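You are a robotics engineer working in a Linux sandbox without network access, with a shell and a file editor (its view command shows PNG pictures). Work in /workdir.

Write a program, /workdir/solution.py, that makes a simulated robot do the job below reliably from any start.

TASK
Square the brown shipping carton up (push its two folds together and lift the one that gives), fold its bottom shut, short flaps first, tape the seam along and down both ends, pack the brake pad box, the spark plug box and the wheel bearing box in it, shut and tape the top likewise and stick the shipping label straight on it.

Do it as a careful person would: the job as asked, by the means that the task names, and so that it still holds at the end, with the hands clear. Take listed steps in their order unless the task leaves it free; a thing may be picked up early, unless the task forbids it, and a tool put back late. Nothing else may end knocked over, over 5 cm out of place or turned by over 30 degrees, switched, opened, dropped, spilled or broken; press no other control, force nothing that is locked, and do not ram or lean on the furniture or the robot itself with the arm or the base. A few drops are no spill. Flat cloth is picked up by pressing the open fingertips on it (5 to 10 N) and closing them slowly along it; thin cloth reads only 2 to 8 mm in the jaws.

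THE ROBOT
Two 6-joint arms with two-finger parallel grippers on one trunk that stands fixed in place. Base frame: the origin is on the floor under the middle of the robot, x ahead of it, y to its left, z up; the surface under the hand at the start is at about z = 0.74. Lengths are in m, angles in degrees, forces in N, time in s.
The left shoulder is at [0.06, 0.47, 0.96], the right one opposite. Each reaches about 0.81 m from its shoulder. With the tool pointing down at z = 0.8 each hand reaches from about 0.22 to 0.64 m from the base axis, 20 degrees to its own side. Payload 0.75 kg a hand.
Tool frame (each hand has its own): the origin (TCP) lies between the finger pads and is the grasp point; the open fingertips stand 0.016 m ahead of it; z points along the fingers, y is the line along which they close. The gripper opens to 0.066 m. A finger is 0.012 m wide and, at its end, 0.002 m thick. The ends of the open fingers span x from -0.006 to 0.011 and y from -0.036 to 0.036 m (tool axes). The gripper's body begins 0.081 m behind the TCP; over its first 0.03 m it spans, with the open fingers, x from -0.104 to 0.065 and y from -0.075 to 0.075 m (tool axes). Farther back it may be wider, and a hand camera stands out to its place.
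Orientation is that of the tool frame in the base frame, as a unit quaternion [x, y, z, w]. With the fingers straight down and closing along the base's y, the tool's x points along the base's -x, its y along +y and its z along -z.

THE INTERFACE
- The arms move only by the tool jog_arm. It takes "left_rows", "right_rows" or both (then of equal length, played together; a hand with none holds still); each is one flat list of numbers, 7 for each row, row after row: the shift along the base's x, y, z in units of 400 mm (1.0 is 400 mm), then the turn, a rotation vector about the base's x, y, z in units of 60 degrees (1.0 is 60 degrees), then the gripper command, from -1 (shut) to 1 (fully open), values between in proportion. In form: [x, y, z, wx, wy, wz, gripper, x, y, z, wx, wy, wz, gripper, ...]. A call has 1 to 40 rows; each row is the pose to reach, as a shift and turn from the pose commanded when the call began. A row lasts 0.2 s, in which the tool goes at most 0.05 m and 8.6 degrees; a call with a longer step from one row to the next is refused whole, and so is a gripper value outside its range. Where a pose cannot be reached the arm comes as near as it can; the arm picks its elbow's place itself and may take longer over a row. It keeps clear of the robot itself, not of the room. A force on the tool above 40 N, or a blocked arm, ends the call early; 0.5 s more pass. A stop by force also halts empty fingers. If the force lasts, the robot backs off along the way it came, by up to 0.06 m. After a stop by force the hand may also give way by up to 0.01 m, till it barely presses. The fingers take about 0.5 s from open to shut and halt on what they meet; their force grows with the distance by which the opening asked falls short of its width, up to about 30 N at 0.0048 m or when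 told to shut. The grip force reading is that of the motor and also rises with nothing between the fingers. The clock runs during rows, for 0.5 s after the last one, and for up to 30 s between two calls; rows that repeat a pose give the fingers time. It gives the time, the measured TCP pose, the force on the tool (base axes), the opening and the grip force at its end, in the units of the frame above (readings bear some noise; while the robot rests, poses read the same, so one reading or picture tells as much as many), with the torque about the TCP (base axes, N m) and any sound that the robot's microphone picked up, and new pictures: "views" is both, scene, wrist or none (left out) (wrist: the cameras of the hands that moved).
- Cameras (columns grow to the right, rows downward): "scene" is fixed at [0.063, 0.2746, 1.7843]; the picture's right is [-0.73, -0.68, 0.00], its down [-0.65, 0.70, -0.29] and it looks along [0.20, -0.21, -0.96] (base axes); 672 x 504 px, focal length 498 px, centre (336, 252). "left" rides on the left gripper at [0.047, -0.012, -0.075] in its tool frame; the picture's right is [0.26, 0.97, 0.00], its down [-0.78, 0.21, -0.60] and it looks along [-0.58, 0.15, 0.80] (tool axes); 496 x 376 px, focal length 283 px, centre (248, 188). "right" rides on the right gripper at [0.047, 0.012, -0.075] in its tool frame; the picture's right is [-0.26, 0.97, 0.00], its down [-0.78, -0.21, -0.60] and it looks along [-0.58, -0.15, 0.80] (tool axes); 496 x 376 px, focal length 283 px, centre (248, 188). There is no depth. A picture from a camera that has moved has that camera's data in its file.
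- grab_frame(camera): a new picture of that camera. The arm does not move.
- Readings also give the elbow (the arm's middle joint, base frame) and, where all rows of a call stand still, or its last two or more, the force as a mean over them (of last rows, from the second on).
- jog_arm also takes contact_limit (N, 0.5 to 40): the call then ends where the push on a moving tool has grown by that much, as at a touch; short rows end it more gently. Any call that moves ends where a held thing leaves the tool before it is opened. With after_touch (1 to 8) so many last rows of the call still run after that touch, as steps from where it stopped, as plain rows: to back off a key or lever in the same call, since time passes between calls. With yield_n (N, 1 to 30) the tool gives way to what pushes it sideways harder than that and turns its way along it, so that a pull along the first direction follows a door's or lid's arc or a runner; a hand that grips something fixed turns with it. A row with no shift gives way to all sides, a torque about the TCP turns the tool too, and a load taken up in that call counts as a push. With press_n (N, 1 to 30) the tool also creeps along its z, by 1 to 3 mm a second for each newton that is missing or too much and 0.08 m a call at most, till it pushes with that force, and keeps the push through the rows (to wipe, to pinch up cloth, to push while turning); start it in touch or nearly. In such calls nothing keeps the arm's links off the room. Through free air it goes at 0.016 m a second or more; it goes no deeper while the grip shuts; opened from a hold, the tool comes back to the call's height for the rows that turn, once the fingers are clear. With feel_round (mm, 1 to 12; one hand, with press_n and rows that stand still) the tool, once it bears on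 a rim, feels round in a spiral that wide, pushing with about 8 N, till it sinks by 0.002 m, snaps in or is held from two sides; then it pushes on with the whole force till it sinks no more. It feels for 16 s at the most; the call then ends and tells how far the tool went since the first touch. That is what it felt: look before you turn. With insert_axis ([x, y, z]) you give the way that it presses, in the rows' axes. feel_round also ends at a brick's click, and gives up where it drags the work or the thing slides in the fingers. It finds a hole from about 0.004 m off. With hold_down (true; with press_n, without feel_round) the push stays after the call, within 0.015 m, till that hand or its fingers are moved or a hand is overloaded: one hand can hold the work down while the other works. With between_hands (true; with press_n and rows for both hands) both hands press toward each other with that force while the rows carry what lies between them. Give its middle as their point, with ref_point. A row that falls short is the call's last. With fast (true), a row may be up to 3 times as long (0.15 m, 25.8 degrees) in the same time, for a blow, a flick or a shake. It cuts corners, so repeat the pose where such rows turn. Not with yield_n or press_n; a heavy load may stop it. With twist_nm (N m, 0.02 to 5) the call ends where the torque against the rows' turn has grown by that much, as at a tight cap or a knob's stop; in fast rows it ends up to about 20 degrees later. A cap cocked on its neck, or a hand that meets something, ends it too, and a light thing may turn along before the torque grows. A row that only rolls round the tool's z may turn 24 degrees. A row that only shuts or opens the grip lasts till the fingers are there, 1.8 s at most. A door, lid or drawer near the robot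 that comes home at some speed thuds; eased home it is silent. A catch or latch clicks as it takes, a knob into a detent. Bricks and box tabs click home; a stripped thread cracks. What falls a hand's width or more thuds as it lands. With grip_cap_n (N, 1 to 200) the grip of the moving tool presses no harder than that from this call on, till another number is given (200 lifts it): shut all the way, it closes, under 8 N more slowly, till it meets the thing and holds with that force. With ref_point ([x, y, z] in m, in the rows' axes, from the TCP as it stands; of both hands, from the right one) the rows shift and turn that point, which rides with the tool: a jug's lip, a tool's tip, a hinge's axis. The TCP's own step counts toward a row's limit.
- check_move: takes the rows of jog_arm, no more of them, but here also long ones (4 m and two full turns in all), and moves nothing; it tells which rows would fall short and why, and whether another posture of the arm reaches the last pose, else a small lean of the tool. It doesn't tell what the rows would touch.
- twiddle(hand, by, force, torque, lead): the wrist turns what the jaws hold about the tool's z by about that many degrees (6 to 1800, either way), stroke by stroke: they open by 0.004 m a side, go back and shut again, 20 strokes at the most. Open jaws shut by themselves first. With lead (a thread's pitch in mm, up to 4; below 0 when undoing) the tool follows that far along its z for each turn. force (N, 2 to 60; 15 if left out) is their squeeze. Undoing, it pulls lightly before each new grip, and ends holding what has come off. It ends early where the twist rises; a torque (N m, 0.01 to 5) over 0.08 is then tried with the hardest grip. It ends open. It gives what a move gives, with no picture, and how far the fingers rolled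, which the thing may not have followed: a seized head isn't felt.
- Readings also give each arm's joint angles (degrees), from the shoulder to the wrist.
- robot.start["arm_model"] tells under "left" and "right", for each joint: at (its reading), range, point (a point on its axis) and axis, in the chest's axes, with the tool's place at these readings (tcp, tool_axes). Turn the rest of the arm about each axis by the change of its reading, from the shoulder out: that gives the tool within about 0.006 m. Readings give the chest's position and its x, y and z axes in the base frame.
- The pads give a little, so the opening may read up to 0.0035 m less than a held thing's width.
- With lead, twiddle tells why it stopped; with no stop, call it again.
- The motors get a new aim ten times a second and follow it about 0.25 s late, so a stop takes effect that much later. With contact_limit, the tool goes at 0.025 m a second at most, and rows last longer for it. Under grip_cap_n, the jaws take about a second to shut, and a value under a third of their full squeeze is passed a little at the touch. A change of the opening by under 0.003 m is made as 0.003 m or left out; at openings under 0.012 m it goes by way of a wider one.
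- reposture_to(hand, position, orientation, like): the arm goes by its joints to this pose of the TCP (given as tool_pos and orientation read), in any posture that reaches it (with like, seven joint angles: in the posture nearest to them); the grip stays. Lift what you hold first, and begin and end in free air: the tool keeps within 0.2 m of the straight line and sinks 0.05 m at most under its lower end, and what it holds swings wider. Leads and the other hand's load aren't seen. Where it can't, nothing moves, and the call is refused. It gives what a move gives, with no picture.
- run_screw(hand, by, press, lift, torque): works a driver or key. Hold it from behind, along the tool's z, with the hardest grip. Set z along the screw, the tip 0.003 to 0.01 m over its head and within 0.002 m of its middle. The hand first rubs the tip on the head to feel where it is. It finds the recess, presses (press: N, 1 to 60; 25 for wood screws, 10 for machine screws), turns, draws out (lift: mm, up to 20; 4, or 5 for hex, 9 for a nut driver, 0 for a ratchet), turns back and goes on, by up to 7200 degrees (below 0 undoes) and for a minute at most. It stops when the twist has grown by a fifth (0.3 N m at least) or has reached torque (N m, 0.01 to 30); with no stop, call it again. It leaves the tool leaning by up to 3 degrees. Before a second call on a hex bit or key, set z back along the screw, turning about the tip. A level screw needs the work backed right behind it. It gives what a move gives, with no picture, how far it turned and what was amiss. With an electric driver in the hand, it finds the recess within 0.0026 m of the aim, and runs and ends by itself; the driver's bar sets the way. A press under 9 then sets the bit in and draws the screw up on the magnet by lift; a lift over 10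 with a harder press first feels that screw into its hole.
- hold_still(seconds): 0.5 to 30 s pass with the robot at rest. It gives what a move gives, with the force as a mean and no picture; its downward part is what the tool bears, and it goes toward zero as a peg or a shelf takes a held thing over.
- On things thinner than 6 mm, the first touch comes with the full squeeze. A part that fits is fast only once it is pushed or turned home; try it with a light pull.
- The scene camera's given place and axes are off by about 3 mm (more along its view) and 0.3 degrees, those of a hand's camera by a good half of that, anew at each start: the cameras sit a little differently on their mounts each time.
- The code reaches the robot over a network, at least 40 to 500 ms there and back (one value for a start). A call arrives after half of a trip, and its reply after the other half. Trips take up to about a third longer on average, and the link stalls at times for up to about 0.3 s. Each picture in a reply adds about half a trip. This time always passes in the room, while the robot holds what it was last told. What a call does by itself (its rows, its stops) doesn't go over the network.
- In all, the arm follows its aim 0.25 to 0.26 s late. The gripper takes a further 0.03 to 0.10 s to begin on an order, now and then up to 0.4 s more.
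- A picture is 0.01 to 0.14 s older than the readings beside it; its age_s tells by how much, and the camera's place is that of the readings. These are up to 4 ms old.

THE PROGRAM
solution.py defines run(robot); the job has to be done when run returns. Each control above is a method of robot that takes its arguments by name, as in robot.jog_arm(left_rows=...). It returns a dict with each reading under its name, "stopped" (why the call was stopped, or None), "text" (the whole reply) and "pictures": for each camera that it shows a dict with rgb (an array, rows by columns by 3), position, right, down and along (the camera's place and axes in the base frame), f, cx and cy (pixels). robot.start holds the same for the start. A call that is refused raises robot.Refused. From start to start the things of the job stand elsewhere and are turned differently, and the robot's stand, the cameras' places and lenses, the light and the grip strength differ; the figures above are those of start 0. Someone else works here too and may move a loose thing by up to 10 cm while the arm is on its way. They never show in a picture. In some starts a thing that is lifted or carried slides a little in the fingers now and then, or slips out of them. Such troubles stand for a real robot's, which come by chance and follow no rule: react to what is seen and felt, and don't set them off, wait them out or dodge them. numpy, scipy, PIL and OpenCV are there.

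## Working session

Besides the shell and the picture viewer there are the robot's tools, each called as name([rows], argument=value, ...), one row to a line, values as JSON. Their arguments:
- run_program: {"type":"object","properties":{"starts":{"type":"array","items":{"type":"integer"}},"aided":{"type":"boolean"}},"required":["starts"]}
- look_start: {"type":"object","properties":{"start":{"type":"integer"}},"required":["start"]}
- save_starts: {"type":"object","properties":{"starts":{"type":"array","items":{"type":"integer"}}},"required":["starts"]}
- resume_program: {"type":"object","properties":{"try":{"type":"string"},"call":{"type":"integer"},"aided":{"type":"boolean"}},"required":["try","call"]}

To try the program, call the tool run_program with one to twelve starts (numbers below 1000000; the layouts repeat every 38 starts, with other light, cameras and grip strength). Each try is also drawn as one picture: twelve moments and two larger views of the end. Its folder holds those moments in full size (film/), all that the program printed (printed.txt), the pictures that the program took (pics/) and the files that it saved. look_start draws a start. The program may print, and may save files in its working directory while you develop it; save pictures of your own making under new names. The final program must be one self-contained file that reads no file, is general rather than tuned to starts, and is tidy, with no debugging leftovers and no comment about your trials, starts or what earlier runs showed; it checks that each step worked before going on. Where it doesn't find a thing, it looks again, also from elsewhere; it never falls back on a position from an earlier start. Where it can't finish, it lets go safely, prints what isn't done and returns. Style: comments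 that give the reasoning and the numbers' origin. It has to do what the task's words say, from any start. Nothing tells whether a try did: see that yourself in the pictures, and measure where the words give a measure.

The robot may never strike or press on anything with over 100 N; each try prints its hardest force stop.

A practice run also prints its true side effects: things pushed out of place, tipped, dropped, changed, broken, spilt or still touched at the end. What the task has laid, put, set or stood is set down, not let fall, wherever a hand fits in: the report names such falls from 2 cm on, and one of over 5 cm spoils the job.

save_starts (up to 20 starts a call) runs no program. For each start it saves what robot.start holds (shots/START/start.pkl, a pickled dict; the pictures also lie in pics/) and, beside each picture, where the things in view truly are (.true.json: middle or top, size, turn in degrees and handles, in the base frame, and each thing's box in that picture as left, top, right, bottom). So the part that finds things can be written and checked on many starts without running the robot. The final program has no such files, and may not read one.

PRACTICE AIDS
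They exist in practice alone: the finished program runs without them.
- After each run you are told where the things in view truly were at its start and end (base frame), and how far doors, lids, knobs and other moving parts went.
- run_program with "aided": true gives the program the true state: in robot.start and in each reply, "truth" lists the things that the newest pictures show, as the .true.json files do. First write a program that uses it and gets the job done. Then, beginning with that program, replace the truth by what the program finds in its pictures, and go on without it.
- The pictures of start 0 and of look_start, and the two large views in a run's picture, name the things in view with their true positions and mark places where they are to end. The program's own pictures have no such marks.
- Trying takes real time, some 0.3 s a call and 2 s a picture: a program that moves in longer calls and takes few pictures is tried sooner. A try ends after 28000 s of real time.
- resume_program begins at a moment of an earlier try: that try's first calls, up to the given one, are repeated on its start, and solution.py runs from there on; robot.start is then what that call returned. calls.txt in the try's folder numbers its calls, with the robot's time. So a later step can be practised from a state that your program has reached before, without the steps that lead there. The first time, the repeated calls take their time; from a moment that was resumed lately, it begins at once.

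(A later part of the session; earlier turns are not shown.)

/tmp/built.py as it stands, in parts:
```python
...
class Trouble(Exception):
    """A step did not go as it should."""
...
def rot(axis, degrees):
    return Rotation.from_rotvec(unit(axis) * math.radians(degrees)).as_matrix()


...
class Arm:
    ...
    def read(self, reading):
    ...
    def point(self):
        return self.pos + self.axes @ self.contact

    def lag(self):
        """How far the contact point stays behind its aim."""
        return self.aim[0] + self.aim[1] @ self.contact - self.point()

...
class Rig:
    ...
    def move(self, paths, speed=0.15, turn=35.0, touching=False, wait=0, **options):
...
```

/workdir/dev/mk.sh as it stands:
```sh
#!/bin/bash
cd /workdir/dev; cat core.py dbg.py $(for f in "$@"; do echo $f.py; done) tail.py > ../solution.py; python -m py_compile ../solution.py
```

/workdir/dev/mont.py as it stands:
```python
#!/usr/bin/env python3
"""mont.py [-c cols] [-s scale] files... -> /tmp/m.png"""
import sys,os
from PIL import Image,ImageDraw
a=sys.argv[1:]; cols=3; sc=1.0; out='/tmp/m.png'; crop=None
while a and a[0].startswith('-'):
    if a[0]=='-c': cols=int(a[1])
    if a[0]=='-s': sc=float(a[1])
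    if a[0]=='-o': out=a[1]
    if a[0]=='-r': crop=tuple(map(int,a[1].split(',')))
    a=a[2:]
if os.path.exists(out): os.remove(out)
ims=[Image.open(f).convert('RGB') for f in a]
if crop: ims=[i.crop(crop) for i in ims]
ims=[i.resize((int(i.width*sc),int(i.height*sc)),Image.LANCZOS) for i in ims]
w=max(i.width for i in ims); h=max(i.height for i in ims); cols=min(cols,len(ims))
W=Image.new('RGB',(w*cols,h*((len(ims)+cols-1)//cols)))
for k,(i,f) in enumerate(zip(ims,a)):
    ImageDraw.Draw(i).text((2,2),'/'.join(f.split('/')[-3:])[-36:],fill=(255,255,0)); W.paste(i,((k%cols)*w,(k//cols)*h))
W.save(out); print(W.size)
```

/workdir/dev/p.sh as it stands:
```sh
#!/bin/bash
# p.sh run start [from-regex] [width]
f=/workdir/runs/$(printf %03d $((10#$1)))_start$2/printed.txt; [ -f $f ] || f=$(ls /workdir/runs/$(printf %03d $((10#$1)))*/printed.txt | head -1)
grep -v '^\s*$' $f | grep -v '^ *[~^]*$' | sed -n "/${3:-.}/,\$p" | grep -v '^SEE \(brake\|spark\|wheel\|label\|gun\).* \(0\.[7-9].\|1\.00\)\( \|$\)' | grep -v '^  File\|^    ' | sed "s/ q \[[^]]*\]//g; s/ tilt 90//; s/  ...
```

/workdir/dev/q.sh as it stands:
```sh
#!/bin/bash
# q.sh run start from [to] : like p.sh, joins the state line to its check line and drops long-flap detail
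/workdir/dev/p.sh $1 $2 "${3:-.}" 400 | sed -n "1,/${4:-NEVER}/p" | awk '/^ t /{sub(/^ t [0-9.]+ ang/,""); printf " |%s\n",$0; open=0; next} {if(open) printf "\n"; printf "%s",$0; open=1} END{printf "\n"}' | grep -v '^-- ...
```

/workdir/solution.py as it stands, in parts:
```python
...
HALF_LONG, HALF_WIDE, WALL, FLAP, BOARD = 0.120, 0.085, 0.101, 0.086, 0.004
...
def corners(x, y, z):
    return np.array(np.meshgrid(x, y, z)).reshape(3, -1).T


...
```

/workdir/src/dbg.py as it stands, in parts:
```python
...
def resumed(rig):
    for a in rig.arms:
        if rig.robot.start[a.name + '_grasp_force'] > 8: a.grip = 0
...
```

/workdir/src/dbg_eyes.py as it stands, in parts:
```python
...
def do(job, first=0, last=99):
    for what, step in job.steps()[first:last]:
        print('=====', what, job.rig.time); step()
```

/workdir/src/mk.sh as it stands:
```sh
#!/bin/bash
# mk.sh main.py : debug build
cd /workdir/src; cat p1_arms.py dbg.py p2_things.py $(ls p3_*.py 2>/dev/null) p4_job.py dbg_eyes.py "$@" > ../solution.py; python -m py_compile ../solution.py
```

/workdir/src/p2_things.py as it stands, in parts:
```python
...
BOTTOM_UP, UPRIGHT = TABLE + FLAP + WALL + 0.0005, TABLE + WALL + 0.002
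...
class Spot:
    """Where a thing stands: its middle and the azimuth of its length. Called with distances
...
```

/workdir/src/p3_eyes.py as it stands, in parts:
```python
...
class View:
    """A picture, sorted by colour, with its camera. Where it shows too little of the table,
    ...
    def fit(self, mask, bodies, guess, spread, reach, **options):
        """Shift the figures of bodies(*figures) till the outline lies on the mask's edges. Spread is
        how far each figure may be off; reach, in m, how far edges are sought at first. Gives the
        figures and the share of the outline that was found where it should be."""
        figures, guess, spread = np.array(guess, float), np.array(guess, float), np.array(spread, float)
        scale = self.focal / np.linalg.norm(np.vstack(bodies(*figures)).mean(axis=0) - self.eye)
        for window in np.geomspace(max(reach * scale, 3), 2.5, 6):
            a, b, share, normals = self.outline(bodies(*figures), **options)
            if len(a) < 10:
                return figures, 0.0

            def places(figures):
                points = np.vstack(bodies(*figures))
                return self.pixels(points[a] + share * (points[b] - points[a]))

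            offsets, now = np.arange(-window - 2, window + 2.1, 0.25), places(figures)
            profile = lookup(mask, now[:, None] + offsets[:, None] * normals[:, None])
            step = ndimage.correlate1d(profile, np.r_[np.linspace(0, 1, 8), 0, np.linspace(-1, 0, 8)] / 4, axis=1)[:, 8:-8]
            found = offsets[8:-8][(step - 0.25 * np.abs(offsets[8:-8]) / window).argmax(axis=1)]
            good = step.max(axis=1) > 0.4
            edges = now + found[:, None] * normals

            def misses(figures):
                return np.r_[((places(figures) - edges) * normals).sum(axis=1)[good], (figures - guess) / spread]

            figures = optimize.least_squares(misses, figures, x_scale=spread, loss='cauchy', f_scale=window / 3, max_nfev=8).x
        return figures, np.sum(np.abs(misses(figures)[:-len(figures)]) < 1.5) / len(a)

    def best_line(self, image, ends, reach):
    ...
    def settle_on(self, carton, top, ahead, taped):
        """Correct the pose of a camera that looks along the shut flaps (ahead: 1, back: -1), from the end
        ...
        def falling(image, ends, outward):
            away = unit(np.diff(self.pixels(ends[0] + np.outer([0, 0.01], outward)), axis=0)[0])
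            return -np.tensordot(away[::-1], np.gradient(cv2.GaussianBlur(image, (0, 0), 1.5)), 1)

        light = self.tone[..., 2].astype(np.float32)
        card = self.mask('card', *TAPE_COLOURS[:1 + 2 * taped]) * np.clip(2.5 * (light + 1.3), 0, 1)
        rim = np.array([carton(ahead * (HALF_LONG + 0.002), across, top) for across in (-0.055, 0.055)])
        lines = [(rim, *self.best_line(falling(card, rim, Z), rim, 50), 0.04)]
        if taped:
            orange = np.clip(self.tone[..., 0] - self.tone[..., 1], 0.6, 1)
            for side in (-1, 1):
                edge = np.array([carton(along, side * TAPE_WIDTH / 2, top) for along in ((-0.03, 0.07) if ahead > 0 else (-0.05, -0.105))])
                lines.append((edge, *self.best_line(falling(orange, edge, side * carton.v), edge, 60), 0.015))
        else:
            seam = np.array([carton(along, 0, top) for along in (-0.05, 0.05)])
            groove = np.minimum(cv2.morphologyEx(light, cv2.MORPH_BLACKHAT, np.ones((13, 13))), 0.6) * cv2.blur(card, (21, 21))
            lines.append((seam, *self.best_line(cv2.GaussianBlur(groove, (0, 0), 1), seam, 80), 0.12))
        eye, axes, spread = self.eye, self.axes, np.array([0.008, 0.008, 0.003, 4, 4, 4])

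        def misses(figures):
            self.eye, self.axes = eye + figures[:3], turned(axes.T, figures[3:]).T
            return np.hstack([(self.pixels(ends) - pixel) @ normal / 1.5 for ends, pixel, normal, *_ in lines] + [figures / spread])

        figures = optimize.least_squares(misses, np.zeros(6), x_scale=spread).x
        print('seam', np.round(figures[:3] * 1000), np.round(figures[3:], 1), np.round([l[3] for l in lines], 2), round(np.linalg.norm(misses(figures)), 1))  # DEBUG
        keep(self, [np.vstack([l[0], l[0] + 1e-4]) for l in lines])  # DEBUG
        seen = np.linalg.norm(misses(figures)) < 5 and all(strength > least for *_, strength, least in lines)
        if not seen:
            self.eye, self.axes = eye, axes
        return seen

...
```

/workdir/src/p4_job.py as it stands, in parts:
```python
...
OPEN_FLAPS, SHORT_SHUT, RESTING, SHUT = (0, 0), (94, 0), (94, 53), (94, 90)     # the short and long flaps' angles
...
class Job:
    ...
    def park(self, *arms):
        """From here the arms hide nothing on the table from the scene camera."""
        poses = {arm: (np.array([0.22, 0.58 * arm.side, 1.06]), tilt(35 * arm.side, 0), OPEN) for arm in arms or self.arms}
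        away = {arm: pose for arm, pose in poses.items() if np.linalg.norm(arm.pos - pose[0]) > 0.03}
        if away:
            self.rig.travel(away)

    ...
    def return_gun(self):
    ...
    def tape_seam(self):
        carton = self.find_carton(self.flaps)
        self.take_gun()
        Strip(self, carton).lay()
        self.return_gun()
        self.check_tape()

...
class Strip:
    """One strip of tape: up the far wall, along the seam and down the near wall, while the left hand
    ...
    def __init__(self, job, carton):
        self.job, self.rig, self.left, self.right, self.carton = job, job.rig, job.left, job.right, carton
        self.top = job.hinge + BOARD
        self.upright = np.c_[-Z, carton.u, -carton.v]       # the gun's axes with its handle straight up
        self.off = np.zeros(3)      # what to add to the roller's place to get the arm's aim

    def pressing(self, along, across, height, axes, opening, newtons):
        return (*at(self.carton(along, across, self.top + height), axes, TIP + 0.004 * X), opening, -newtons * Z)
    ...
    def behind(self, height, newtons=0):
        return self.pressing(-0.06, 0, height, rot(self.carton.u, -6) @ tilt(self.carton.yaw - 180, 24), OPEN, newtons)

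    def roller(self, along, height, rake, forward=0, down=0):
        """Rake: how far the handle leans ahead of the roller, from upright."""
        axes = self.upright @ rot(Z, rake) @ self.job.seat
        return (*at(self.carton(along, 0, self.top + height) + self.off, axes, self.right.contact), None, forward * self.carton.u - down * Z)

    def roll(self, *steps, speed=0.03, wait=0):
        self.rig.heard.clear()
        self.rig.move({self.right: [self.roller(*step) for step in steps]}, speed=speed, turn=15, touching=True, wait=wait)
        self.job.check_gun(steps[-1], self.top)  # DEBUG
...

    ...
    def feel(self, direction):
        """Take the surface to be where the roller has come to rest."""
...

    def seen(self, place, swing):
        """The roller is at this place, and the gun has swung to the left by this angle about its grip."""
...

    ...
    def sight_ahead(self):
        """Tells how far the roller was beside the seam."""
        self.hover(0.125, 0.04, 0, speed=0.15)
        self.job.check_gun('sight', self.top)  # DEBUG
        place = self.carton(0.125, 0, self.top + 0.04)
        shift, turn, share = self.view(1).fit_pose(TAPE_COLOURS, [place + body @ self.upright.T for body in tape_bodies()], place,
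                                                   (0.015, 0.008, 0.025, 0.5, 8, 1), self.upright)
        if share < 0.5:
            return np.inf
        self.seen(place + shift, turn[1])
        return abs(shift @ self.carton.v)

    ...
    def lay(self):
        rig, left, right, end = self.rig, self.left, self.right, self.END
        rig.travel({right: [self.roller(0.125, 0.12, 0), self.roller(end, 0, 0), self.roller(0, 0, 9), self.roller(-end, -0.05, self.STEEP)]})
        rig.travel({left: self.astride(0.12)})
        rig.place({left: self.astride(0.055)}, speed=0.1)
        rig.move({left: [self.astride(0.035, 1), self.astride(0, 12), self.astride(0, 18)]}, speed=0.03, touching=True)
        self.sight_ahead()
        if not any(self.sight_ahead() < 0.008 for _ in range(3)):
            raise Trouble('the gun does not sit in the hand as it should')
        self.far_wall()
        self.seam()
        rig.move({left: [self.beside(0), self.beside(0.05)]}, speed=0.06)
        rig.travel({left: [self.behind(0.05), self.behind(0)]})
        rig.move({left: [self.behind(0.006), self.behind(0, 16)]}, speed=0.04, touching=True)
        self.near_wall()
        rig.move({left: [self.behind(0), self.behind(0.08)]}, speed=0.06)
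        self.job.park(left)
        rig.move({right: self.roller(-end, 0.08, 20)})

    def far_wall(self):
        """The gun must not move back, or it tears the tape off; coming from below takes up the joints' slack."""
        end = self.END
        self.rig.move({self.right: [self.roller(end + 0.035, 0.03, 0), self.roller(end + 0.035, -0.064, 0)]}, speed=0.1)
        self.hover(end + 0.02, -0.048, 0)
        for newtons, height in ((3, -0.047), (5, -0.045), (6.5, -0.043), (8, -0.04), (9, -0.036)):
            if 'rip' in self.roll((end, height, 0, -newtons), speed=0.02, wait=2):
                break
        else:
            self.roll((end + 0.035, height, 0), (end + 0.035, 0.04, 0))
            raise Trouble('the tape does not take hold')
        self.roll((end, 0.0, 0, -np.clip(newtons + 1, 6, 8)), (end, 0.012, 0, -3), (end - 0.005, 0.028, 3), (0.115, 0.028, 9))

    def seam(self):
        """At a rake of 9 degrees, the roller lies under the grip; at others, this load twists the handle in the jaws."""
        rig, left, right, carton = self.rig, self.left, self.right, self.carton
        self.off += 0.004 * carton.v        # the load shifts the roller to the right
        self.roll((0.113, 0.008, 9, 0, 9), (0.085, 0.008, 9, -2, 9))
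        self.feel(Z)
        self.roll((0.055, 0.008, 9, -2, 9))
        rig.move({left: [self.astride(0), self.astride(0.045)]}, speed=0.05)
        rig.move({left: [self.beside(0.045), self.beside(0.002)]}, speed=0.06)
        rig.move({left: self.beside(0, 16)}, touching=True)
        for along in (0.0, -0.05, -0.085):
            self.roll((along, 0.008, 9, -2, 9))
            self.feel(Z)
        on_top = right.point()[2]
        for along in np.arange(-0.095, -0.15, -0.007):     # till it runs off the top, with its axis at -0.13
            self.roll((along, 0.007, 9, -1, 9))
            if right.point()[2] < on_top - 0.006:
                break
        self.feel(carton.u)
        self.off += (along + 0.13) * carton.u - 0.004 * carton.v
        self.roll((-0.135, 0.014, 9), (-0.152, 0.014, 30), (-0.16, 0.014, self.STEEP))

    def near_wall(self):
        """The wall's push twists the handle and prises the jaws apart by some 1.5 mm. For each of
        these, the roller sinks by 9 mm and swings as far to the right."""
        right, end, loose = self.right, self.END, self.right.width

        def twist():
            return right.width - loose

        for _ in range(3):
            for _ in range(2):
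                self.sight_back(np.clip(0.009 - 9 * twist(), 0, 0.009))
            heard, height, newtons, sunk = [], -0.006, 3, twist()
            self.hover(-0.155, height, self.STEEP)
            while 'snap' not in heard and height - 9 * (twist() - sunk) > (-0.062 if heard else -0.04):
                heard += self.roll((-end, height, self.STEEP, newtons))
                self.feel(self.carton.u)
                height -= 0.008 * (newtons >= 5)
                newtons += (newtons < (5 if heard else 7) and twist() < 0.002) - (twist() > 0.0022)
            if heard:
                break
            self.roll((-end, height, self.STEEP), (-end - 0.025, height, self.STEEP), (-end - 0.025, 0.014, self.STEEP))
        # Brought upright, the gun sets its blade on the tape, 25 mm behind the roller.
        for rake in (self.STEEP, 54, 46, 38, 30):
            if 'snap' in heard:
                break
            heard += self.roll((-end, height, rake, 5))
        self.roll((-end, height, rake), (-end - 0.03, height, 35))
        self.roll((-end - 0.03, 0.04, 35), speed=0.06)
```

```bash
cd /workdir && W=130 dev/q.sh 095 7 | sed -E 's/\| F [^|]*\|//' | grep -v '^CLIP'
```

```text
===== tape the top 949.7
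SEE carton (.3523,.0032,-23.5) .87 corner 91.1
close [1. 16. -8.] [.6 1.3 2.7] .7
-- sight | rol 125 2 40  TRUE 135 0 43 psi 2 hv -27 t96 box 7 4 w21.8 o 0 0 0
seam [0. 0. -0.] [.3 -.4 2.5] [.14 .44] .7
close [-6. 9. 1.] [-.1 7.4 -0. ] .68
-- sight | rol 116 28 35  TRUE 119 3 37 psi 0 hv 11 t88 box 7 3 w21.8 o 0 0 0
seam [0. 0. -0.] [.3 -.4 2.5] [.14 .45] .7
close [-1. -10. 1.] [-.5 -1.5 -10.5] .77
-- 136 -47 0 -3 | rol 129 24 -59  TRUE 137 3 -56 psi -0 hv 6 t90 w21.8 o -1 1 0
-- 136 -45 0 -5 | rol 123 28 -56  TRUE 137 11 -54 psi 2 hv 11 t90 w21.9 o 0 1 1
-- 136 -43 0 -6 | rol 116 30 -54  TRUE 138 8 -54 psi 4 hv 11 t89 w22.3 o 0 1 1
-- 136 -40 0 -8 | rol 110 30 -53  TRUE 139 10 -54 psi 6 hv 11 t89 w22.8 r o 0 1 1
-- 115 28 9 | rol 113 23 16  TRUE 124 -1 16 psi 10 hv 4 t88 w21.9 r o -1 0 0
-- 85 8 9 -2 9 | rol 95 30 6  TRUE 119 -6 10 psi 16 hv 10 t86 w22.8 r o 1 -1 0
-- 55 8 9 -2 9 | rol 44 29 4  TRUE 44 -54 15 psi 8 hv 25 t71 w22.6 r o 0 1 1
-- 0 8 9 -2 9 | rol -13 19 -14  TRUE -16 -82 17 psi 8 hv 34 t62 w21.9 s o -2 1 0
-- -50 8 9 -2 9 | rol -57 21 -29  TRUE -61 -105 22 psi 9 hv 44 t52 w21.9 o -2 0 1
-- -85 8 9 -2 9 | rol -97 14 -49  TRUE -102 -119 11 psi 8 hv 45 t48 w21.9 o -3 1 1
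-- -95 7 9 -1 9 | rol -102 15 -68  TRUE -112 -129 6 psi 7 hv 49 t43 w21.9 o -3 1 0
-- -160 14 63 | rol -123 25 -34  TRUE -144 -96 -14 psi 66 hv 36 t74 w21.9 o 0 -1 0
-- back | rol -133 21 -47  TRUE -140 -94 -14 psi 71 hv 30 t72 box 7 3 w23 o 0 0 0
seam [32. -18. 5.] [6.2 6.8 -11.6] [.17 .01 .03] 15.4
robot)
<run_path>.Trouble: the seam is not where it should be
```

```bash
cd /workdir && python - <<'E'
p='src/p3_eyes.py'; s=open(p).read()
s=s.replace('''        figures, guess, spread = np.array(guess, float), np.array(guess, float), np.array(spread, float)
''','''        figures, change = np.array(guess, float), np.zeros(len(guess))
''').replace('''            def misses(figures):
                return np.r_[((places(figures) - edges) * normals).sum(axis=1)[good], (figures - guess) / spread]

            figures = optimize.least_squares(misses, figures, x_scale=spread, loss='cauchy', f_scale=window / 3, max_nfev=8).x
        return figures, np.sum(np.abs(misses(figures)[:-len(figures)]) < 1.5) / len(a)
''','''            def misses(change):
                return np.r_[((places(guess + change * spread) - edges) * normals).sum(axis=1)[good], change]

            change = optimize.least_squares(misses, change, diff_step=None, loss='cauchy', f_scale=window / 3, max_nfev=8).x
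            figures = guess + change * spread
        return figures, np.sum(np.abs(misses(change)[:-len(change)]) < 1.5) / len(a)
'''.replace(" diff_step=None,",""))
s=s.replace("        if not seen:\n","        if not seen:\n")
open(p,'w').write(s)

p='src/p4_job.py'; s=open(p).read()
s=s.replace("(0.015, 0.008, 0.025, 0.5, 8, 1), self.upright)","(0.015, 0.008, 0.025, 0, 8, 0), self.upright)")
s=s.replace('''        """At a rake of 9 degrees, the roller lies under the grip; at others, this load twists the handle in the jaws."""
        rig, left, right, carton = self.rig, self.left, self.right, self.carton
        self.off += 0.004 * carton.v        # the load shifts the roller to the right
        self.roll((0.113, 0.008, 9, 0, 9), (0.085, 0.008, 9, -2, 9))
        self.feel(Z)
        self.roll((0.055, 0.008, 9, -2, 9))
''','''        """At a rake of 9 degrees, the roller lies under the grip; at others, this load twists the handle in the jaws."""
        rig, left, right, carton = self.rig, self.left, self.right, self.carton

        def go(along):
            if 'snap' in self.roll((along, 0.008, 9, -2, 9)) or right.lag()[2] > 0.015:
                raise Trouble('the roller has left the seam')
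            self.feel(Z)

        # The gun can swing to the right in the jaws, but not to the left, where it rests on the hand.
        # So it leans the safe way by a little.
        self.seen(right.point() - self.off - 0.004 * carton.v - 0 * Z, 0)
        self.lean = 4
        self.roll((0.102, 0.028, 9), (0.1, 0.008, 9, -1, 9))
        go(0.08)
        go(0.055)
''').replace('''        self.seen(right.point() - self.off - 0.004 * carton.v - 0 * Z, 0)
        self.lean = 4
''','''        self.lean, self.off = 4, self.off + 0.004 * carton.v
''').replace('''            self.roll((along, 0.008, 9, -2, 9))
            self.feel(Z)
        on_top''','''            go(along)
        on_top''').replace('''        self.roll((-0.135, 0.014, 9), (-0.152, 0.014, 30)''','''        self.roll((-0.135, 0.014, 9))
        self.lean = 0
        self.roll((-0.152, 0.014, 30)''')
s=s.replace("axes = self.upright @ rot(Z, rake) @ self.job.seat","axes = self.upright @ rot(Z, rake) @ rot(Y, self.lean) @ self.job.seat")
s=s.replace("        self.off = np.zeros(3)      # what to add to the roller's place to get the arm's aim\n","        self.off = np.zeros(3)      # what to add to the roller's place to get the arm's aim\n        self.lean = 0               # of the handle, to the right\n")
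s=s.replace(", (end - 0.005, 0.028, 3), (0.115, 0.028, 9))",", (end - 0.005, 0.03, 3))").replace("self.roll((0.102, 0.028, 9), (0.1, 0.008, 9, -1, 9))","self.roll((0.102, 0.03, 9))\n        self.roll((0.1, 0.008, 9, -1, 9))")
s=s.replace('''        Strip(self, carton).lay()
        self.return_gun()
''','''        strip = Strip(self, carton)
        try:
            strip.lay()
        finally:
            strip.withdraw()
            self.return_gun()
''')
s=s.replace('''        self.near_wall()
        rig.move({left: [self.behind(0), self.behind(0.08)]}, speed=0.06)
        self.job.park(left)
        rig.move({right: self.roller(-end, 0.08, 20)})
''','''        self.near_wall()

    def withdraw(self):
        """From wherever the hands are. The carton is held till the gun is off it."""
        rig, left, right, carton = self.rig, self.left, self.right, self.carton
        along, _, height = (right.point() - self.off - carton(0, 0, self.top)) @ carton.axes
        back = 0.03 * np.sign(along) * (abs(along) > 0.11 and height < 0.01) * carton.u
        lift = max(0.05 - height, 0) * Z
        rig.move({right: [(right.pos, None, None, np.zeros(3)), (right.pos + back, None), (right.pos + back + lift, None)]}, speed=0.05, touching=True)
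        rig.move({left: [(left.pos, None, None, np.zeros(3)), (left.pos + 0.08 * Z, None)]}, speed=0.06)
        self.job.park(left)
        rig.move({right: self.roller(max(along, -self.END), 0.1, 20)})
''')
s=s.replace('''            self.roll((end + 0.035, height, 0), (end + 0.035, 0.04, 0))
            raise''','''            raise''')
s=s.replace('''        self.roll((-end - 0.03, 0.04, 35), speed=0.06)
''','')
open(p,'w').write(s)
E
cat > /tmp/main.py <<'E'
@guarded
def run(robot):
    j = Job(robot); resumed(j.rig); j.carton = j.work = Spot((0.35, 0.005), -21); j.hinge = UPRIGHT; j.flaps = SHUT
    do(j, 12, 14)
E
src/mk.sh /tmp/main.py; tail -2 runs/094_start7/calls.txt
```

```text
525 1229.4 s jog_arm
526 1229.8 s grab_frame
```

resume_program(try="094_start7", call=526, aided=true)

```text
start 7: the program ran to its end; ended at 1347 s after 42 calls; force stops 0; side effects: none; picture: runs/096_start7/film.png
truly, at the start (base frame, m): brown shipping carton middle [0.458, 0.055, 0.742], turned -90.0 degrees; brake pad box middle [0.442, 0.303, 0.755], turned 40.0 degrees; brown shipping carton inside top [0.413, 0.055, 0.828], turned -90.0 degrees; spark plug box middle [0.332, 0.224, 0.752], turned 38.0 degrees; wheel bearing box middle [0.323, -0.34, 0.752], turned -84.0 degrees; shipping label middle [0.543, 0.305, 0.815], turned -90.0 degrees; brown shipping carton back bottom flap middle [0.364, -0.115, 0.752], turned to 0.0 degrees (shut 90.0, open 0.0); brown shipping carton back wall middle [0.458, -0.115, 0.752], turned to 178.0 degrees (shut 90.0, open 0.0); brown shipping carton front bottom flap middle [0.364, 0.055, 0.742], turned to 0.0 degrees (shut 90.0, open 0.0); brown shipping carton left bottom flap middle [0.368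, 0.09, 0.749], turned to 0.0 degrees (shut 90.0, open 0.0); brown shipping carton left wall middle [0.458, 0.09, 0.749], turned to 2.0 degrees (shut 90.0, open 0.0); brown shipping carton back top flap middle [0.552, -0.115, 0.752], turned to 0.0 degrees (shut 90.0, open 0.0); label feeder middle [0.569, 0.305, 0.777], turned -90.0 degrees; brown shipping carton left top flap middle [0.548, 0.09, 0.749], turned to 0.0 degrees (shut 90.0, open 0.0); brown shipping carton front top flap middle [0.552, 0.055, 0.742], turned to 0.0 degrees (shut 90.0, open 0.0); red tape gun middle [0.482, -0.381, 0.769], turned 10.0 degrees
truly, at the end (base frame, m): brown shipping carton middle [0.369, -0.072, 0.792], turned 166.0 degrees; shipping label middle [0.543, 0.305, 0.815], turned -90.0 degrees; red tape gun middle [0.498, -0.294, 0.769], turned -17.0 degrees; brown shipping carton front top flap middle [0.38, -0.03, 0.843], turned to 89.8 degrees (shut 90.0, open 0.0); brown shipping carton left top flap middle [0.463, -0.008, 0.838], turned to 91.2 degrees (shut 90.0, open 0.0); brown shipping carton left wall middle [0.505, -0.017, 0.792], turned to 87.8 degrees (shut 90.0, open 0.0); brown shipping carton back top flap middle [0.395, 0.056, 0.843], turned to 90.4 degrees (shut 90.0, open 0.0); brown shipping carton right top flap middle [0.311, 0.033, 0.836], turned to 94.4 degrees (shut 90.0, open 0.0); brown shipping carton right wall middle [0.269, 0.042, 0.792], turned to 87.8 degrees (shut 90.0, open 0.0); brown shipping carton back wall middle [0.405, 0.098, 0.792], turned to 92.2 degrees (shut 90.0, open 0.0)
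truly, parts that move: brown shipping carton back bottom flap turns from 90 (shut) to 0 (open) degrees: 0 at the start, 0 to 90 on the way, 90 at the end; brown shipping carton back wall turns from 90 (shut) to 0 (open) degrees: 178 at the start, 92.2 to 178 on the way, 92.2 at the end; brown shipping carton front bottom flap turns from 90 (shut) to 0 (open) degrees: 0 at the start, 0 to 90 on the way, 90 at the end; brown shipping carton left bottom flap turns from 90 (shut) to 0 (open) degrees: 0 at the start, 0 to 91.6 on the way, 91.6 at the end; brown shipping carton left wall turns from 90 (shut) to 0 (open) degrees: 2 at the start, 2 to 87.8 on the way, 87.8 at the end; brown shipping carton back top flap turns from 90 (shut) to 0 (open) degrees: 0 at the start, 0 to 90.4 on the way, 90.4 at the end; brown shipping carton left top flap turns from 90 (shut) to 0 (open) degrees: 0 at the start, 0 to 91.5 on the way, 91.2 at the end; brown shipping carton front top flap turns from 90 (shut) to 0 (open) degrees: 0 at the start, 0 to 90 on the way, 89.8 at the end
```

```bash
cd /workdir && W=130 dev/q.sh 096 7 | sed -E 's/\| F [^|]*\|//' | grep -v '^CLIP'
```

```text
===== tape the top 1227.4
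SEE carton (.3560,.0006,-23.7) .88 corner 91.4
close [16. 7. -7.] [-3.9 -7.6 .5] .72
-- sight | rol 126 0 40  TRUE 118 17 45 psi -1 hv -19 t99 box 12 -1 w21.8 o 0 0 0
seam [-0. -2. 1.] [-2.5 1.3 -15.8] [.13 .05] 4.1
seam [-4. 3. 4.] [1.1 .1 3.3] [.13 .02 .02] 1.9
close [-10. -4. -16.] [0. 9.8 0. ] .72
-- sight | rol 131 15 32  TRUE 118 -2 36 psi -1 hv 3 t89 box 13 0 w21.8 o 0 0 0
seam [-7. -15. -2.] [-.2 -.4 1.4] [.13 .05] 2.3
seam [-30. -2. 25.] [8.3 -1. 8.3] [.13 .04 .01] 20.4
<run_path>.Trouble: the seam is not where it should be
```

```bash
cd /workdir && grep -n "SEE" runs/09[1-6]_start7/printed.txt | grep gun; cd runs/096_start7; ls . film | tr '\n' ' '; python ../../dev/mont.py -c 4 -s 0.75 fit0[3-9].jpg film/*0[6-9]* film/*1[0-2]* 2>&1 | tail -1
```

```text
runs/091_start7/printed.txt:33:SEE gun (0.4861,-0.3859,13.9) 0.88  
runs/092_start7/printed.txt:3:SEE gun (0.4861,-0.3858,13.8) 0.93  
runs/093_start7/printed.txt:2:SEE gun (0.4922,-0.3910,14.1) 0.91  
runs/094_start7/printed.txt:3:SEE gun (0.4859,-0.3858,13.9) 0.91  
runs/095_start7/printed.txt:3:SEE gun (0.4859,-0.3858,13.9) 0.91  
runs/096_start7/printed.txt:3:SEE gun (0.4869,-0.2756,-12.9) 0.90  
.: calls.txt data.pkl film film.png fit01.jpg fit02.jpg fit03.jpg fit04.jpg fit05.jpg fit06.jpg fit07.jpg pics printed.txt solution.py truths.pkl  film: 00_948s.png 01_999s.png 02_1053s.png 03_1110s.png 04_1170s.png 05_1227s.png 06_1227s.png 07_1231s.png 08_1232s.png 09_1281s.png 10_1285s.png 11_1347s.png (1920, 1500)
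```

View /tmp/m.png

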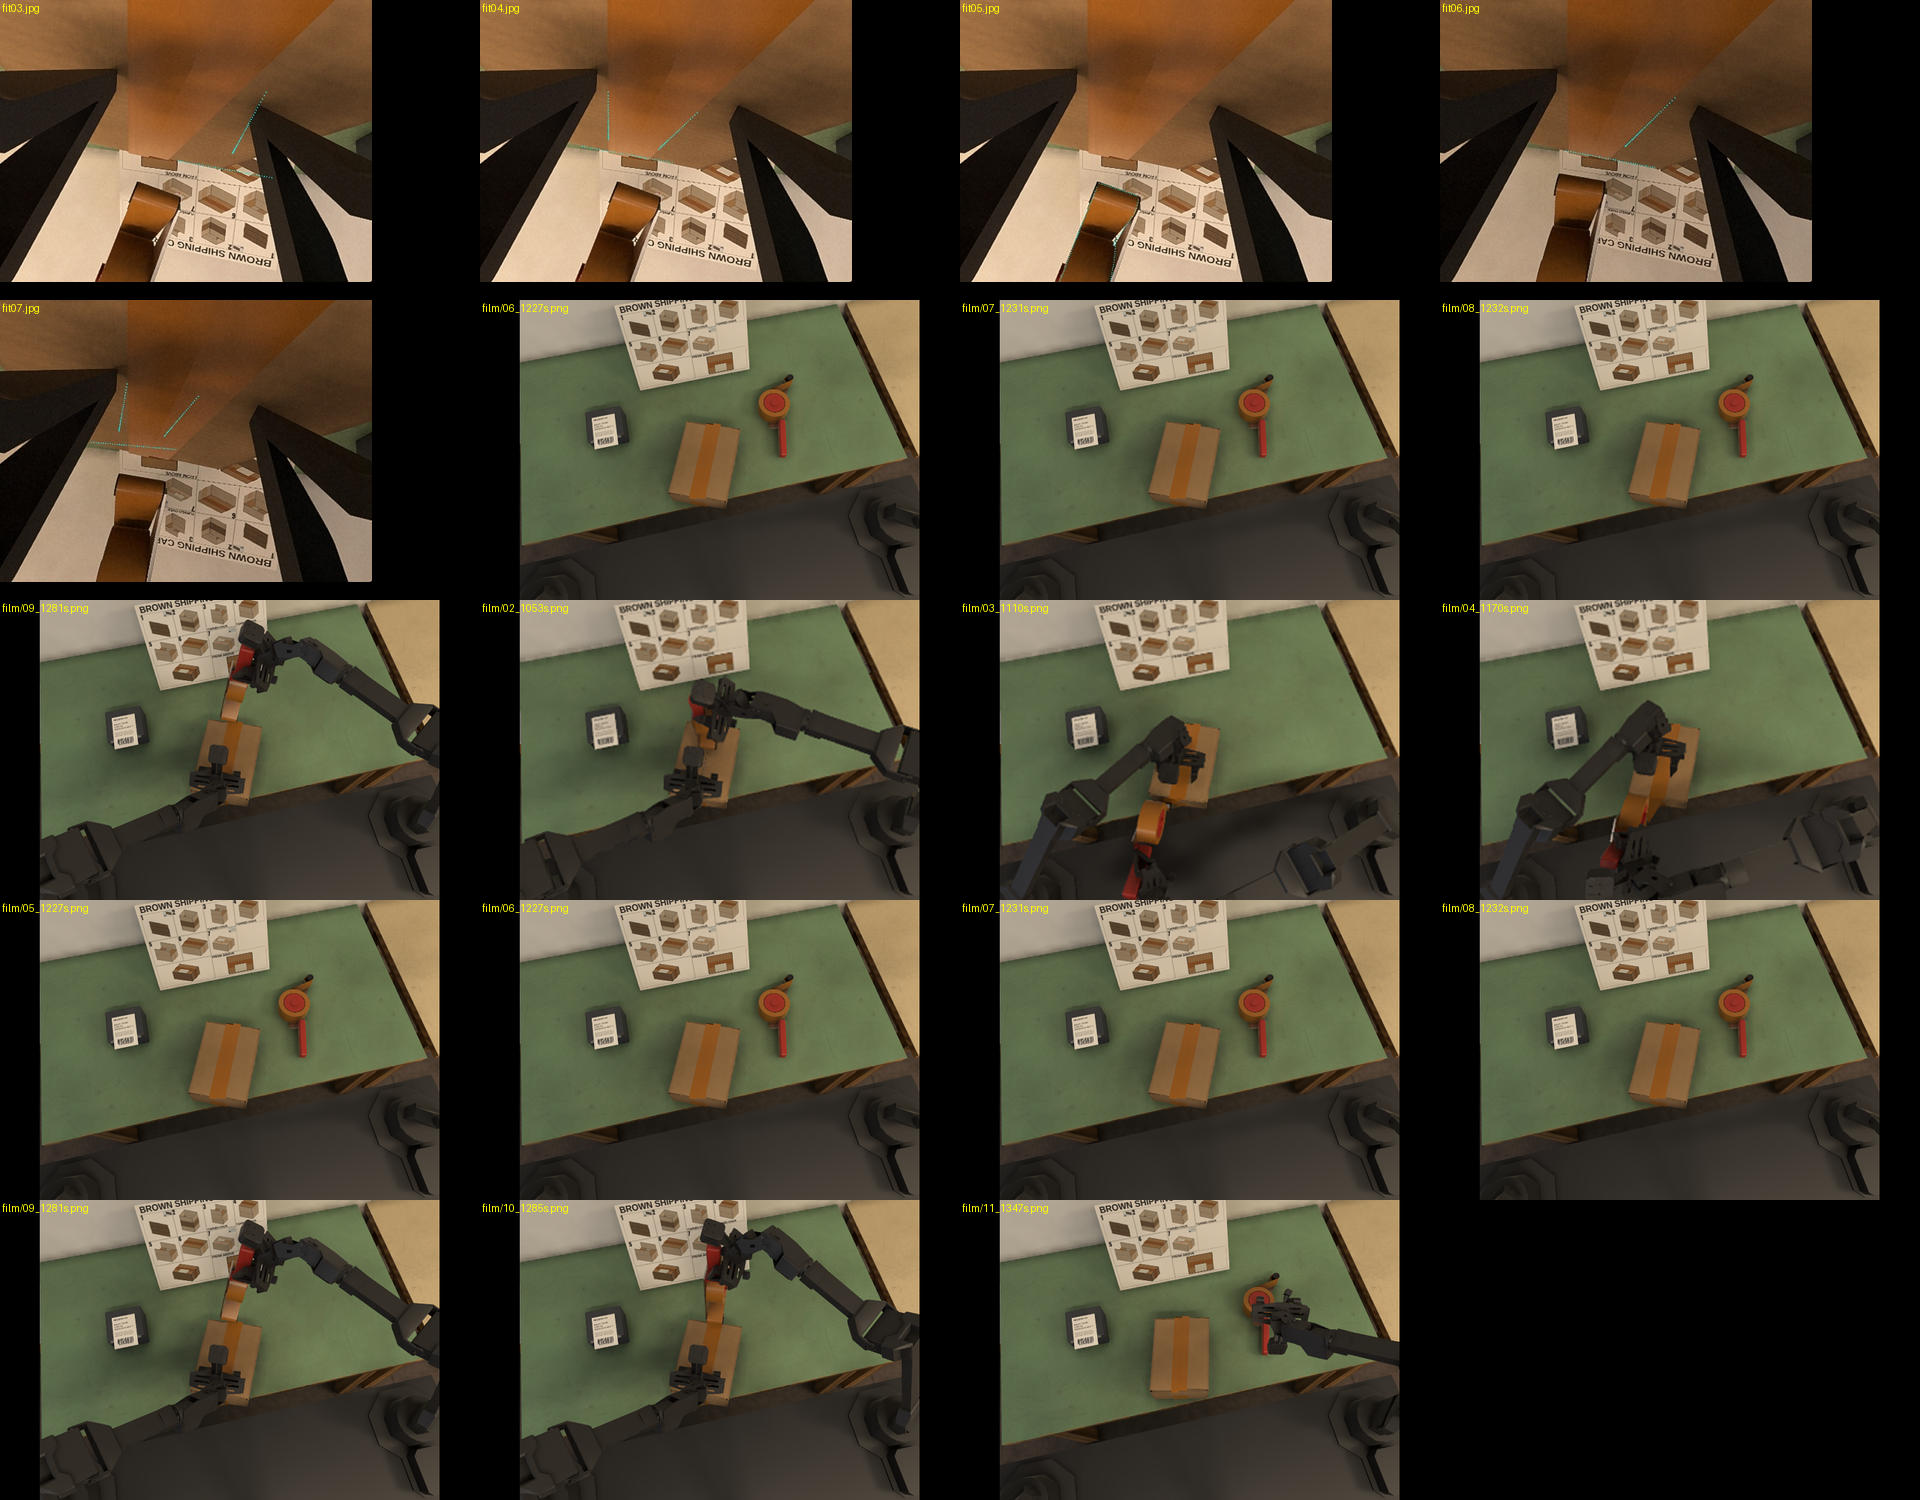

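```bash
cd /workdir && python - <<'E'
p='src/p3_eyes.py'; s=open(p).read()
s=s.replace('''            orange = np.clip(self.tone[..., 0] - self.tone[..., 1], 0.6, 1)
''','''            orange, inside = np.clip(self.tone[..., 0] - self.tone[..., 1], 0.4, 1), cv2.erode(cv2.blur(card, (5, 5)), np.ones((9, 9)))
''').replace("falling(orange, edge, side * carton.v), edge, 60), 0.015","falling(orange, edge, side * carton.v) * inside, edge, 60), 0.012")
open(p,'w').write(s)
E
src/mk.sh /tmp/main.py; ls runs/096_start7/pics | grep left.png | tr '\n' ' '
cat > /tmp/v3.py <<'E'
import sys, pickle, os, json, glob; os.chdir('/tmp')
exec(open('/workdir/solution.py').read())
def load(f):
    d=json.load(open(f[:-3]+'json')); d['rgb']=cv2.imread(f)[...,::-1]; return d
top=UPRIGHT+BOARD
for f,ahead,c in [(f,1,Spot((.356,.0006),-23.7)) for f in sorted(glob.glob('/workdir/runs/096_start7/pics/*left.png'))[-2:]]+[(f'/workdir/runs/094_start7/pics/{n}_left.png',-1,Spot((.3523,.0032),-23.5)) for n in (510,514)]:
    card = corners(np.arange(-3, 4) * 0.006 - (0.02 if ahead > 0 else 0.06), [-0.034, -0.03, 0.03, 0.034], [top])
    v=View(load(f), c.centre+card@c.axes.T); print(v.settle_on(c,top,ahead,True))
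E
python /tmp/v3.py; cat dev/mock.py | head -80; ls runs/094_start7/film
```

```text
606_left.png 610_left.png seam [-2.  2.  2.] [0.9 0.  3.4] [0.13 0.04 0.03] 1.3
True
seam [-0.  2.  3.] [0.9 0.3 3.2] [0.13 0.06 0.02] 1.5
True
seam [-7.  6.  1.] [-0.5  4.6  1.6] [0.1  0.04 0.06] 1.8
True
seam [-7.  7.  1.] [-0.8  4.4  1.9] [0.1  0.04 0.08] 1.9
True
"""offline kinematic check: load the debug build with an ideal rig and ideal eyes"""
import sys, pickle, numpy as np, types, os, subprocess
sys.path.insert(0,'/workdir/dev')
src=''.join(open('/workdir/src/'+f).read() for f in ['p1_arms.py','dbg.py','p2_things.py','p3_eyes.py','p4_job.py','dbg_eyes.py'])
open('/tmp/built.py','w').write(src); sys.path.insert(0,'/tmp')
import built as S
from built import *
from layouts import things
def pic(s,cam='scene'):
    d=pickle.load(open(f'/workdir/shots/{s}/start.pkl','rb'))['pictures'][cam]; return {k:np.array(v) if k!='f' else v for k,v in d.items()}
def load(p):
    import json; d=json.load(open(p.replace('.png','.json'))); d={k:np.array(v) if isinstance(v,list) else v for k,v in d.items()}; d['rgb']=cv2.imread(p)[...,::-1].copy(); return d
def flat_of(T):
    for k,d in (('',0.085),(' back wall',-0.085),(' left wall',0.12),(' right wall',-0.12)):
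        n='brown shipping carton'+k
        if n in T:
            yaw=next(T[m]['yaw'] for m in ('brown shipping carton','brown shipping carton inside') if m in T)
            return Spot(T[n]['centre'],yaw).moved(d)
def known(T):
    o={n:Spot(T[n]['centre'],T[n]['yaw']) for n in BOXES}; o['label']=Spot(T['shipping label']['centre'],T['shipping label']['yaw']+90)
    if 'red tape gun' in T: o['gun']=Spot(T['red tape gun']['centre'],T['red tape gun']['yaw'])
    return o
GUNS={3:(447,-349,-5),9:(507,-256,6),10:(384,-381,11),11:(520,-352,25),13:(472,-318,-5),15:(385,-331,10),16:(479,-383,-1),20:(470,-500,30),25:(604,-359,-14),32:(410,-352,0),35:(486,-377,21)}
EDGES={**{s:0.25 for s in (2,7,8,12,16,22,25,29,30,31,33,34,35,37)},19:0.3}
class FakeRobot:
    def __init__(s,n): s.start=pickle.load(open(f'/workdir/shots/{n}/start.pkl','rb'))
    def reposture_to(s,**k): raise RuntimeError('reposture')
LOG=[]; LEAN={}
def play(self,wanted,options):
    n=len(next(iter(wanted.values())))
    for i in range(n):
        for a,st in wanted.items():
            pos,axes,a.grip,a.push,a.slack,a.aim=st[i]; a.command=(pos,axes); a.pos,a.axes=a.aim; a.joints=a.inverse(a.pos,a.axes,a.joints); a.width=a.grip
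            if a.grip==0 and 'grip_cap_n' in options: a.width=self.next_width
        LOG.append((self.stage,[(a.pos,a.axes,a.joints.copy(),a.grip,a.load,a.command) for a in self.arms],self.free,self.job.state()))
    self.time+=0.2*n+0.8; CLIPS.clear(); self.heard+=['rip']
def mock(n,edge=None):
    S.print=lambda *a,**k:None
    S.Rig.play=play; S.Rig.stage=''; S.Rig.free=False; S.Rig.wait=lambda s,t:setattr(s,'time',s.time+t); S.Rig.look=lambda *a:None; S.View=lambda *a:None
    if not hasattr(S.Rig,'travel0'):
        S.Rig.travel0=S.Rig.travel
        def travel(s,g): s.free=True; s.travel0(g); s.free=False
        S.Rig.travel=travel
    if not hasattr(S.Arm,'wr0'):
        S.Arm.wr0=S.Arm.within_reach
        def wr(a,pos,axes,*r,**kw):
            o=a.wr0(pos,axes,*r,**kw); d=np.linalg.norm(turn_between(axes,o[1]))
            if d>1: k=(LOG[-1][0][:2] if LOG else '',a.name[0]); LEAN[k]=max(LEAN.get(k,(0,0)),(round(d),round(float(pos[2]),3)))
            return o
        S.Arm.within_reach=wr
    LEAN.clear()
    S.Job.check=S.Job.check_gun=S.Job.report=S.Job.check_tape=lambda *a:None; S.show=S.keep=lambda *a:None
    T=things(n); K=known(T); flat=[flat_of(T).moved(-0.085),2]
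    if 'gun' not in K: g=GUNS[n]; K['gun']=Spot(np.array(g[:2])/1000,g[2])
    S.find_table_edge=lambda v:edge or EDGES.get(n,0.2); S.find_lying=lambda v:(flat[0],flat[1],1); S.find_roller=lambda *a:np.zeros(3)
    j=S.Job(FakeRobot(n)); j.rig.job=j; j.flaps=None; j.notes=[]
    def thing(v,name,*a): j.rig.next_width=BOXES[name][1] if name in BOXES else 0.022*(name=='gun'); return K[name],1
    S.find_thing=thing
    def fc(flaps,near=None,view=None): j.park(); j.flaps=flaps; j.carton=near or j.carton; j.corner=90; return j.carton
    j.find_carton=fc; j.measure_gun=lambda *a:0; j.look_closely=lambda *a:(np.zeros(3),0.0)
    j.state=lambda:(dict(j.things),j.carton,j.hinge,j.flaps)
    sf=j.slide_flat
    def slide(a,b): sf(a,b); flat[0]=b; j.notes.append('slide')
    po=j.push_open
    def push_open(c,k): j.notes.append('cost %.3f'%j.cost(c)); po(c,k); flat[:]=c.moved(np.clip(c.centre[1]+0.03,0,0.05)+0.015),80
    j.push_open=push_open
    j.slide_flat=slide; sb=j.slide_box
    def slide_box(name,box):
        k=len(LOG); sb(name,box); arm=0 if box.centre[1]>0 else 1; P=np.array([l[1][arm][0] for l in LOG[k:]]); low=P[P[:,2]<P[:,2].min()+0.002]
        K[name]=Spot(box.centre+low[-1]-low[0],box.yaw); j.notes.append('box '+name[:3]+str(np.round((low[-1]-low[0])[:2]*1000)))
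    j.slide_box=slide_box
    turns=[0]; qt=j.quarter_turn
    def quarter(*a): qt(*a); turns[0]+=1; j.flaps=None
    j.quarter_turn=quarter; S.find_on_end=lambda v,near:(near.moved(-0.025,0,12).moved(0.0545),1.0*(turns[0]==2)); S.find_standing=lambda v,near,*a:(near,90,0.7*(turns[0]==1)); S.taped=lambda *a:1.0
    LOG.clear(); return j
sh=[np.array([0.06,0.47,0.96]),np.array([0.06,-0.47,0.96])]
def stats():
    out={}
    for st in dict.fromkeys(l[0] for l in LOG):
        L=[l for l in LOG if l[0]==st]; rows=[l[1] for l in L]; o=out[st]={}
00_948s.png
01_1020s.png
02_1047s.png
03_1068s.png
04_1076s.png
05_1111s.png
06_1119s.png
07_1133s.png
08_1144s.png
09_1152s.png
10_1163s.png
11_1230s.png
```

```bash
cd /workdir && tail -n 22 runs/094_start7/printed.txt | cut -c1-200 | grep -v '^\s*$' | head -14; echo; tail -n 16 runs/096_start7/printed.txt | cut -c1-200 | grep -v '^\s*$'; tail -n 22 runs/094_start7/calls.txt | tr '\n' ';'; sed -n 80,200p dev/mock.py
```

```text
strip 0.256
Traceback (most recent call last):
  File "solution.py", line 412, in run
    try: f(robot)
         ~^^^^^^^
  File "solution.py", line 1586, in run
    do(j, 12, 14)
    ~~^^^^^^^^^^^
  File "solution.py", line 1582, in do
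    print('=====', what, job.rig.time); step()
                                        ~~~~^^
  File "solution.py", line 1370, in tape_seam
    self.check_tape()
    ~~~~~~~~~~~~~~~^^

    if not any(self.sight_ahead() < 0.008 for _ in range(3)):
           ~~~^^^^^^^^^^^^^^^^^^^^^^^^^^^^^^^^^^^^^^^^^^^^^^
  File "solution.py", line 1547, in <genexpr>
    if not any(self.sight_ahead() < 0.008 for _ in range(3)):
               ~~~~~~~~~~~~~~~~^^
  File "solution.py", line 1520, in sight_ahead
    shift, turn, share = self.view(1).fit_pose(TAPE_COLOURS, [place + body @ self.upright.T for body in tape_bodies()], place,
                         ~~~~~~~~~^^^
  File "solution.py", line 1512, in view
    raise Trouble('the seam is not where it should be')
<run_path>.Trouble: the seam is not where it should be
505 1157.1 s grab_frame;506 1159.2 s jog_arm;507 1159.6 s grab_frame;508 1162.7 s jog_arm;509 1163.1 s grab_frame;510 1165.4 s jog_arm;511 1165.8 s grab_frame;512 1169.5 s jog_arm;513 1177.8 s jog_arm;514 1181.3 s jog_arm;515 1183.0 s jog_arm;516 1191.0 s jog_arm;517 1194.3 s jog_arm;518 1203.4 s jog_arm;519 1204.8 s jog_arm;520 1206.1 s jog_arm;521 1208.8 s jog_arm;522 1211.3 s jog_arm;523 1213.0 s jog_arm;524 1221.0 s jog_arm;525 1229.4 s jog_arm;526 1229.8 s grab_frame;        L=[l for l in LOG if l[0]==st]; rows=[l[1] for l in L]; o=out[st]={}
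        for k in (0,1):
            q=np.array([r[k][2] for r in rows]); room=np.minimum(q-JOINT_RANGE[:,0],JOINT_RANGE[:,1]-q); i,jj=np.unravel_index(room.argmin(),room.shape)
            w=np.array([r[k][0]-HAND*r[k][1][:,2] for r in rows]); d=np.linalg.norm(w-sh[k],axis=1)
            C=np.array([r[k][5][0]+hand_shape(r[k][3])@r[k][5][1].T for r in rows]); plat=np.hypot(np.maximum(C[...,0]-0.16,0),np.maximum(C[...,2]-0.83,0)).min(1)
            H=np.array([r[k][0]+hand_shape(r[k][3])@r[k][1].T for r in rows]); near=(1,'',0); box=(1,0)
            for i2,(l,h) in enumerate(zip(L,H)):
                th,c,hinge,flaps=l[3]
                if h[:,2].min()<0.85:
                    for n,sp in th.items():
                        if not((n=='gun' and 'tape' in st) or n in st): near=min(near,(clearance(h,blocks(n,sp)),n[:5],i2))
                if l[2] and c is not None and flaps is not None: box=min(box,(Block(c,0.25,0.18,hinge+FLAP*cos(min(flaps))+0.004).distance(h),i2))
            o['LR'[k]]=dict(room=(room.min(),jj,i),reach=(d.max(),d.argmax()),plat=(plat.min(),plat.argmin()),near=near,box=box,table=(H[...,2].min()-TABLE,0))
        hh=[np.linalg.norm((r[0][0]+hand_shape(r[0][3])@r[0][1].T)[:,None]-(r[1][0]+hand_shape(r[1][3])@r[1][1].T)[None],axis=2).min() for r in rows[::2]]
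        o['hands']=(min(hh),2*int(np.argmin(hh))); o['n']=len(rows)
    return out
def problems():
    out=[]
    for st,o in stats().items():
        for k in 'LR':
            a=o[k]; p=[]
            if a['room'][0]<3: p.append('room %.0f j%d@%d'%a['room'])
            if a['reach'][0]>0.598: p.append('reach %.3f@%d'%a['reach'])
            if a['plat'][0]<0.03: p.append('plat %.3f@%d'%a['plat'])
            if a['near'][0]<0.006: p.append('near %.3f %s@%d'%a['near'])
            if a['box'][0]<0.012: p.append('carton %.3f@%d'%a['box'])
            if p: out.append('%s/%d %s %s'%(st[:2]+st[-12:],o['n'],k,', '.join(p)))
        if o['hands'][0]<0.015: out.append('%s hands %.3f@%d'%(st[:2],*o['hands']))
    return out
if __name__=='__main__':
    for n in map(int,sys.argv[1:]):
        j=mock(n)
        for i,(what,step) in enumerate(j.steps()[:int(os.environ.get('LAST',99))]): 
            j.rig.stage='%02d %s'%(i,what)
            try: step()
            except Exception as e: j.notes.append('EXC %d %r'%(i,e)); break
        print(n,round(j.rig.time),j.notes,' '.join('%s%s:%d@%.2f'%(*k,*v) for k,v in LEAN.items()),*problems(),sep=' | ',flush=True)
```

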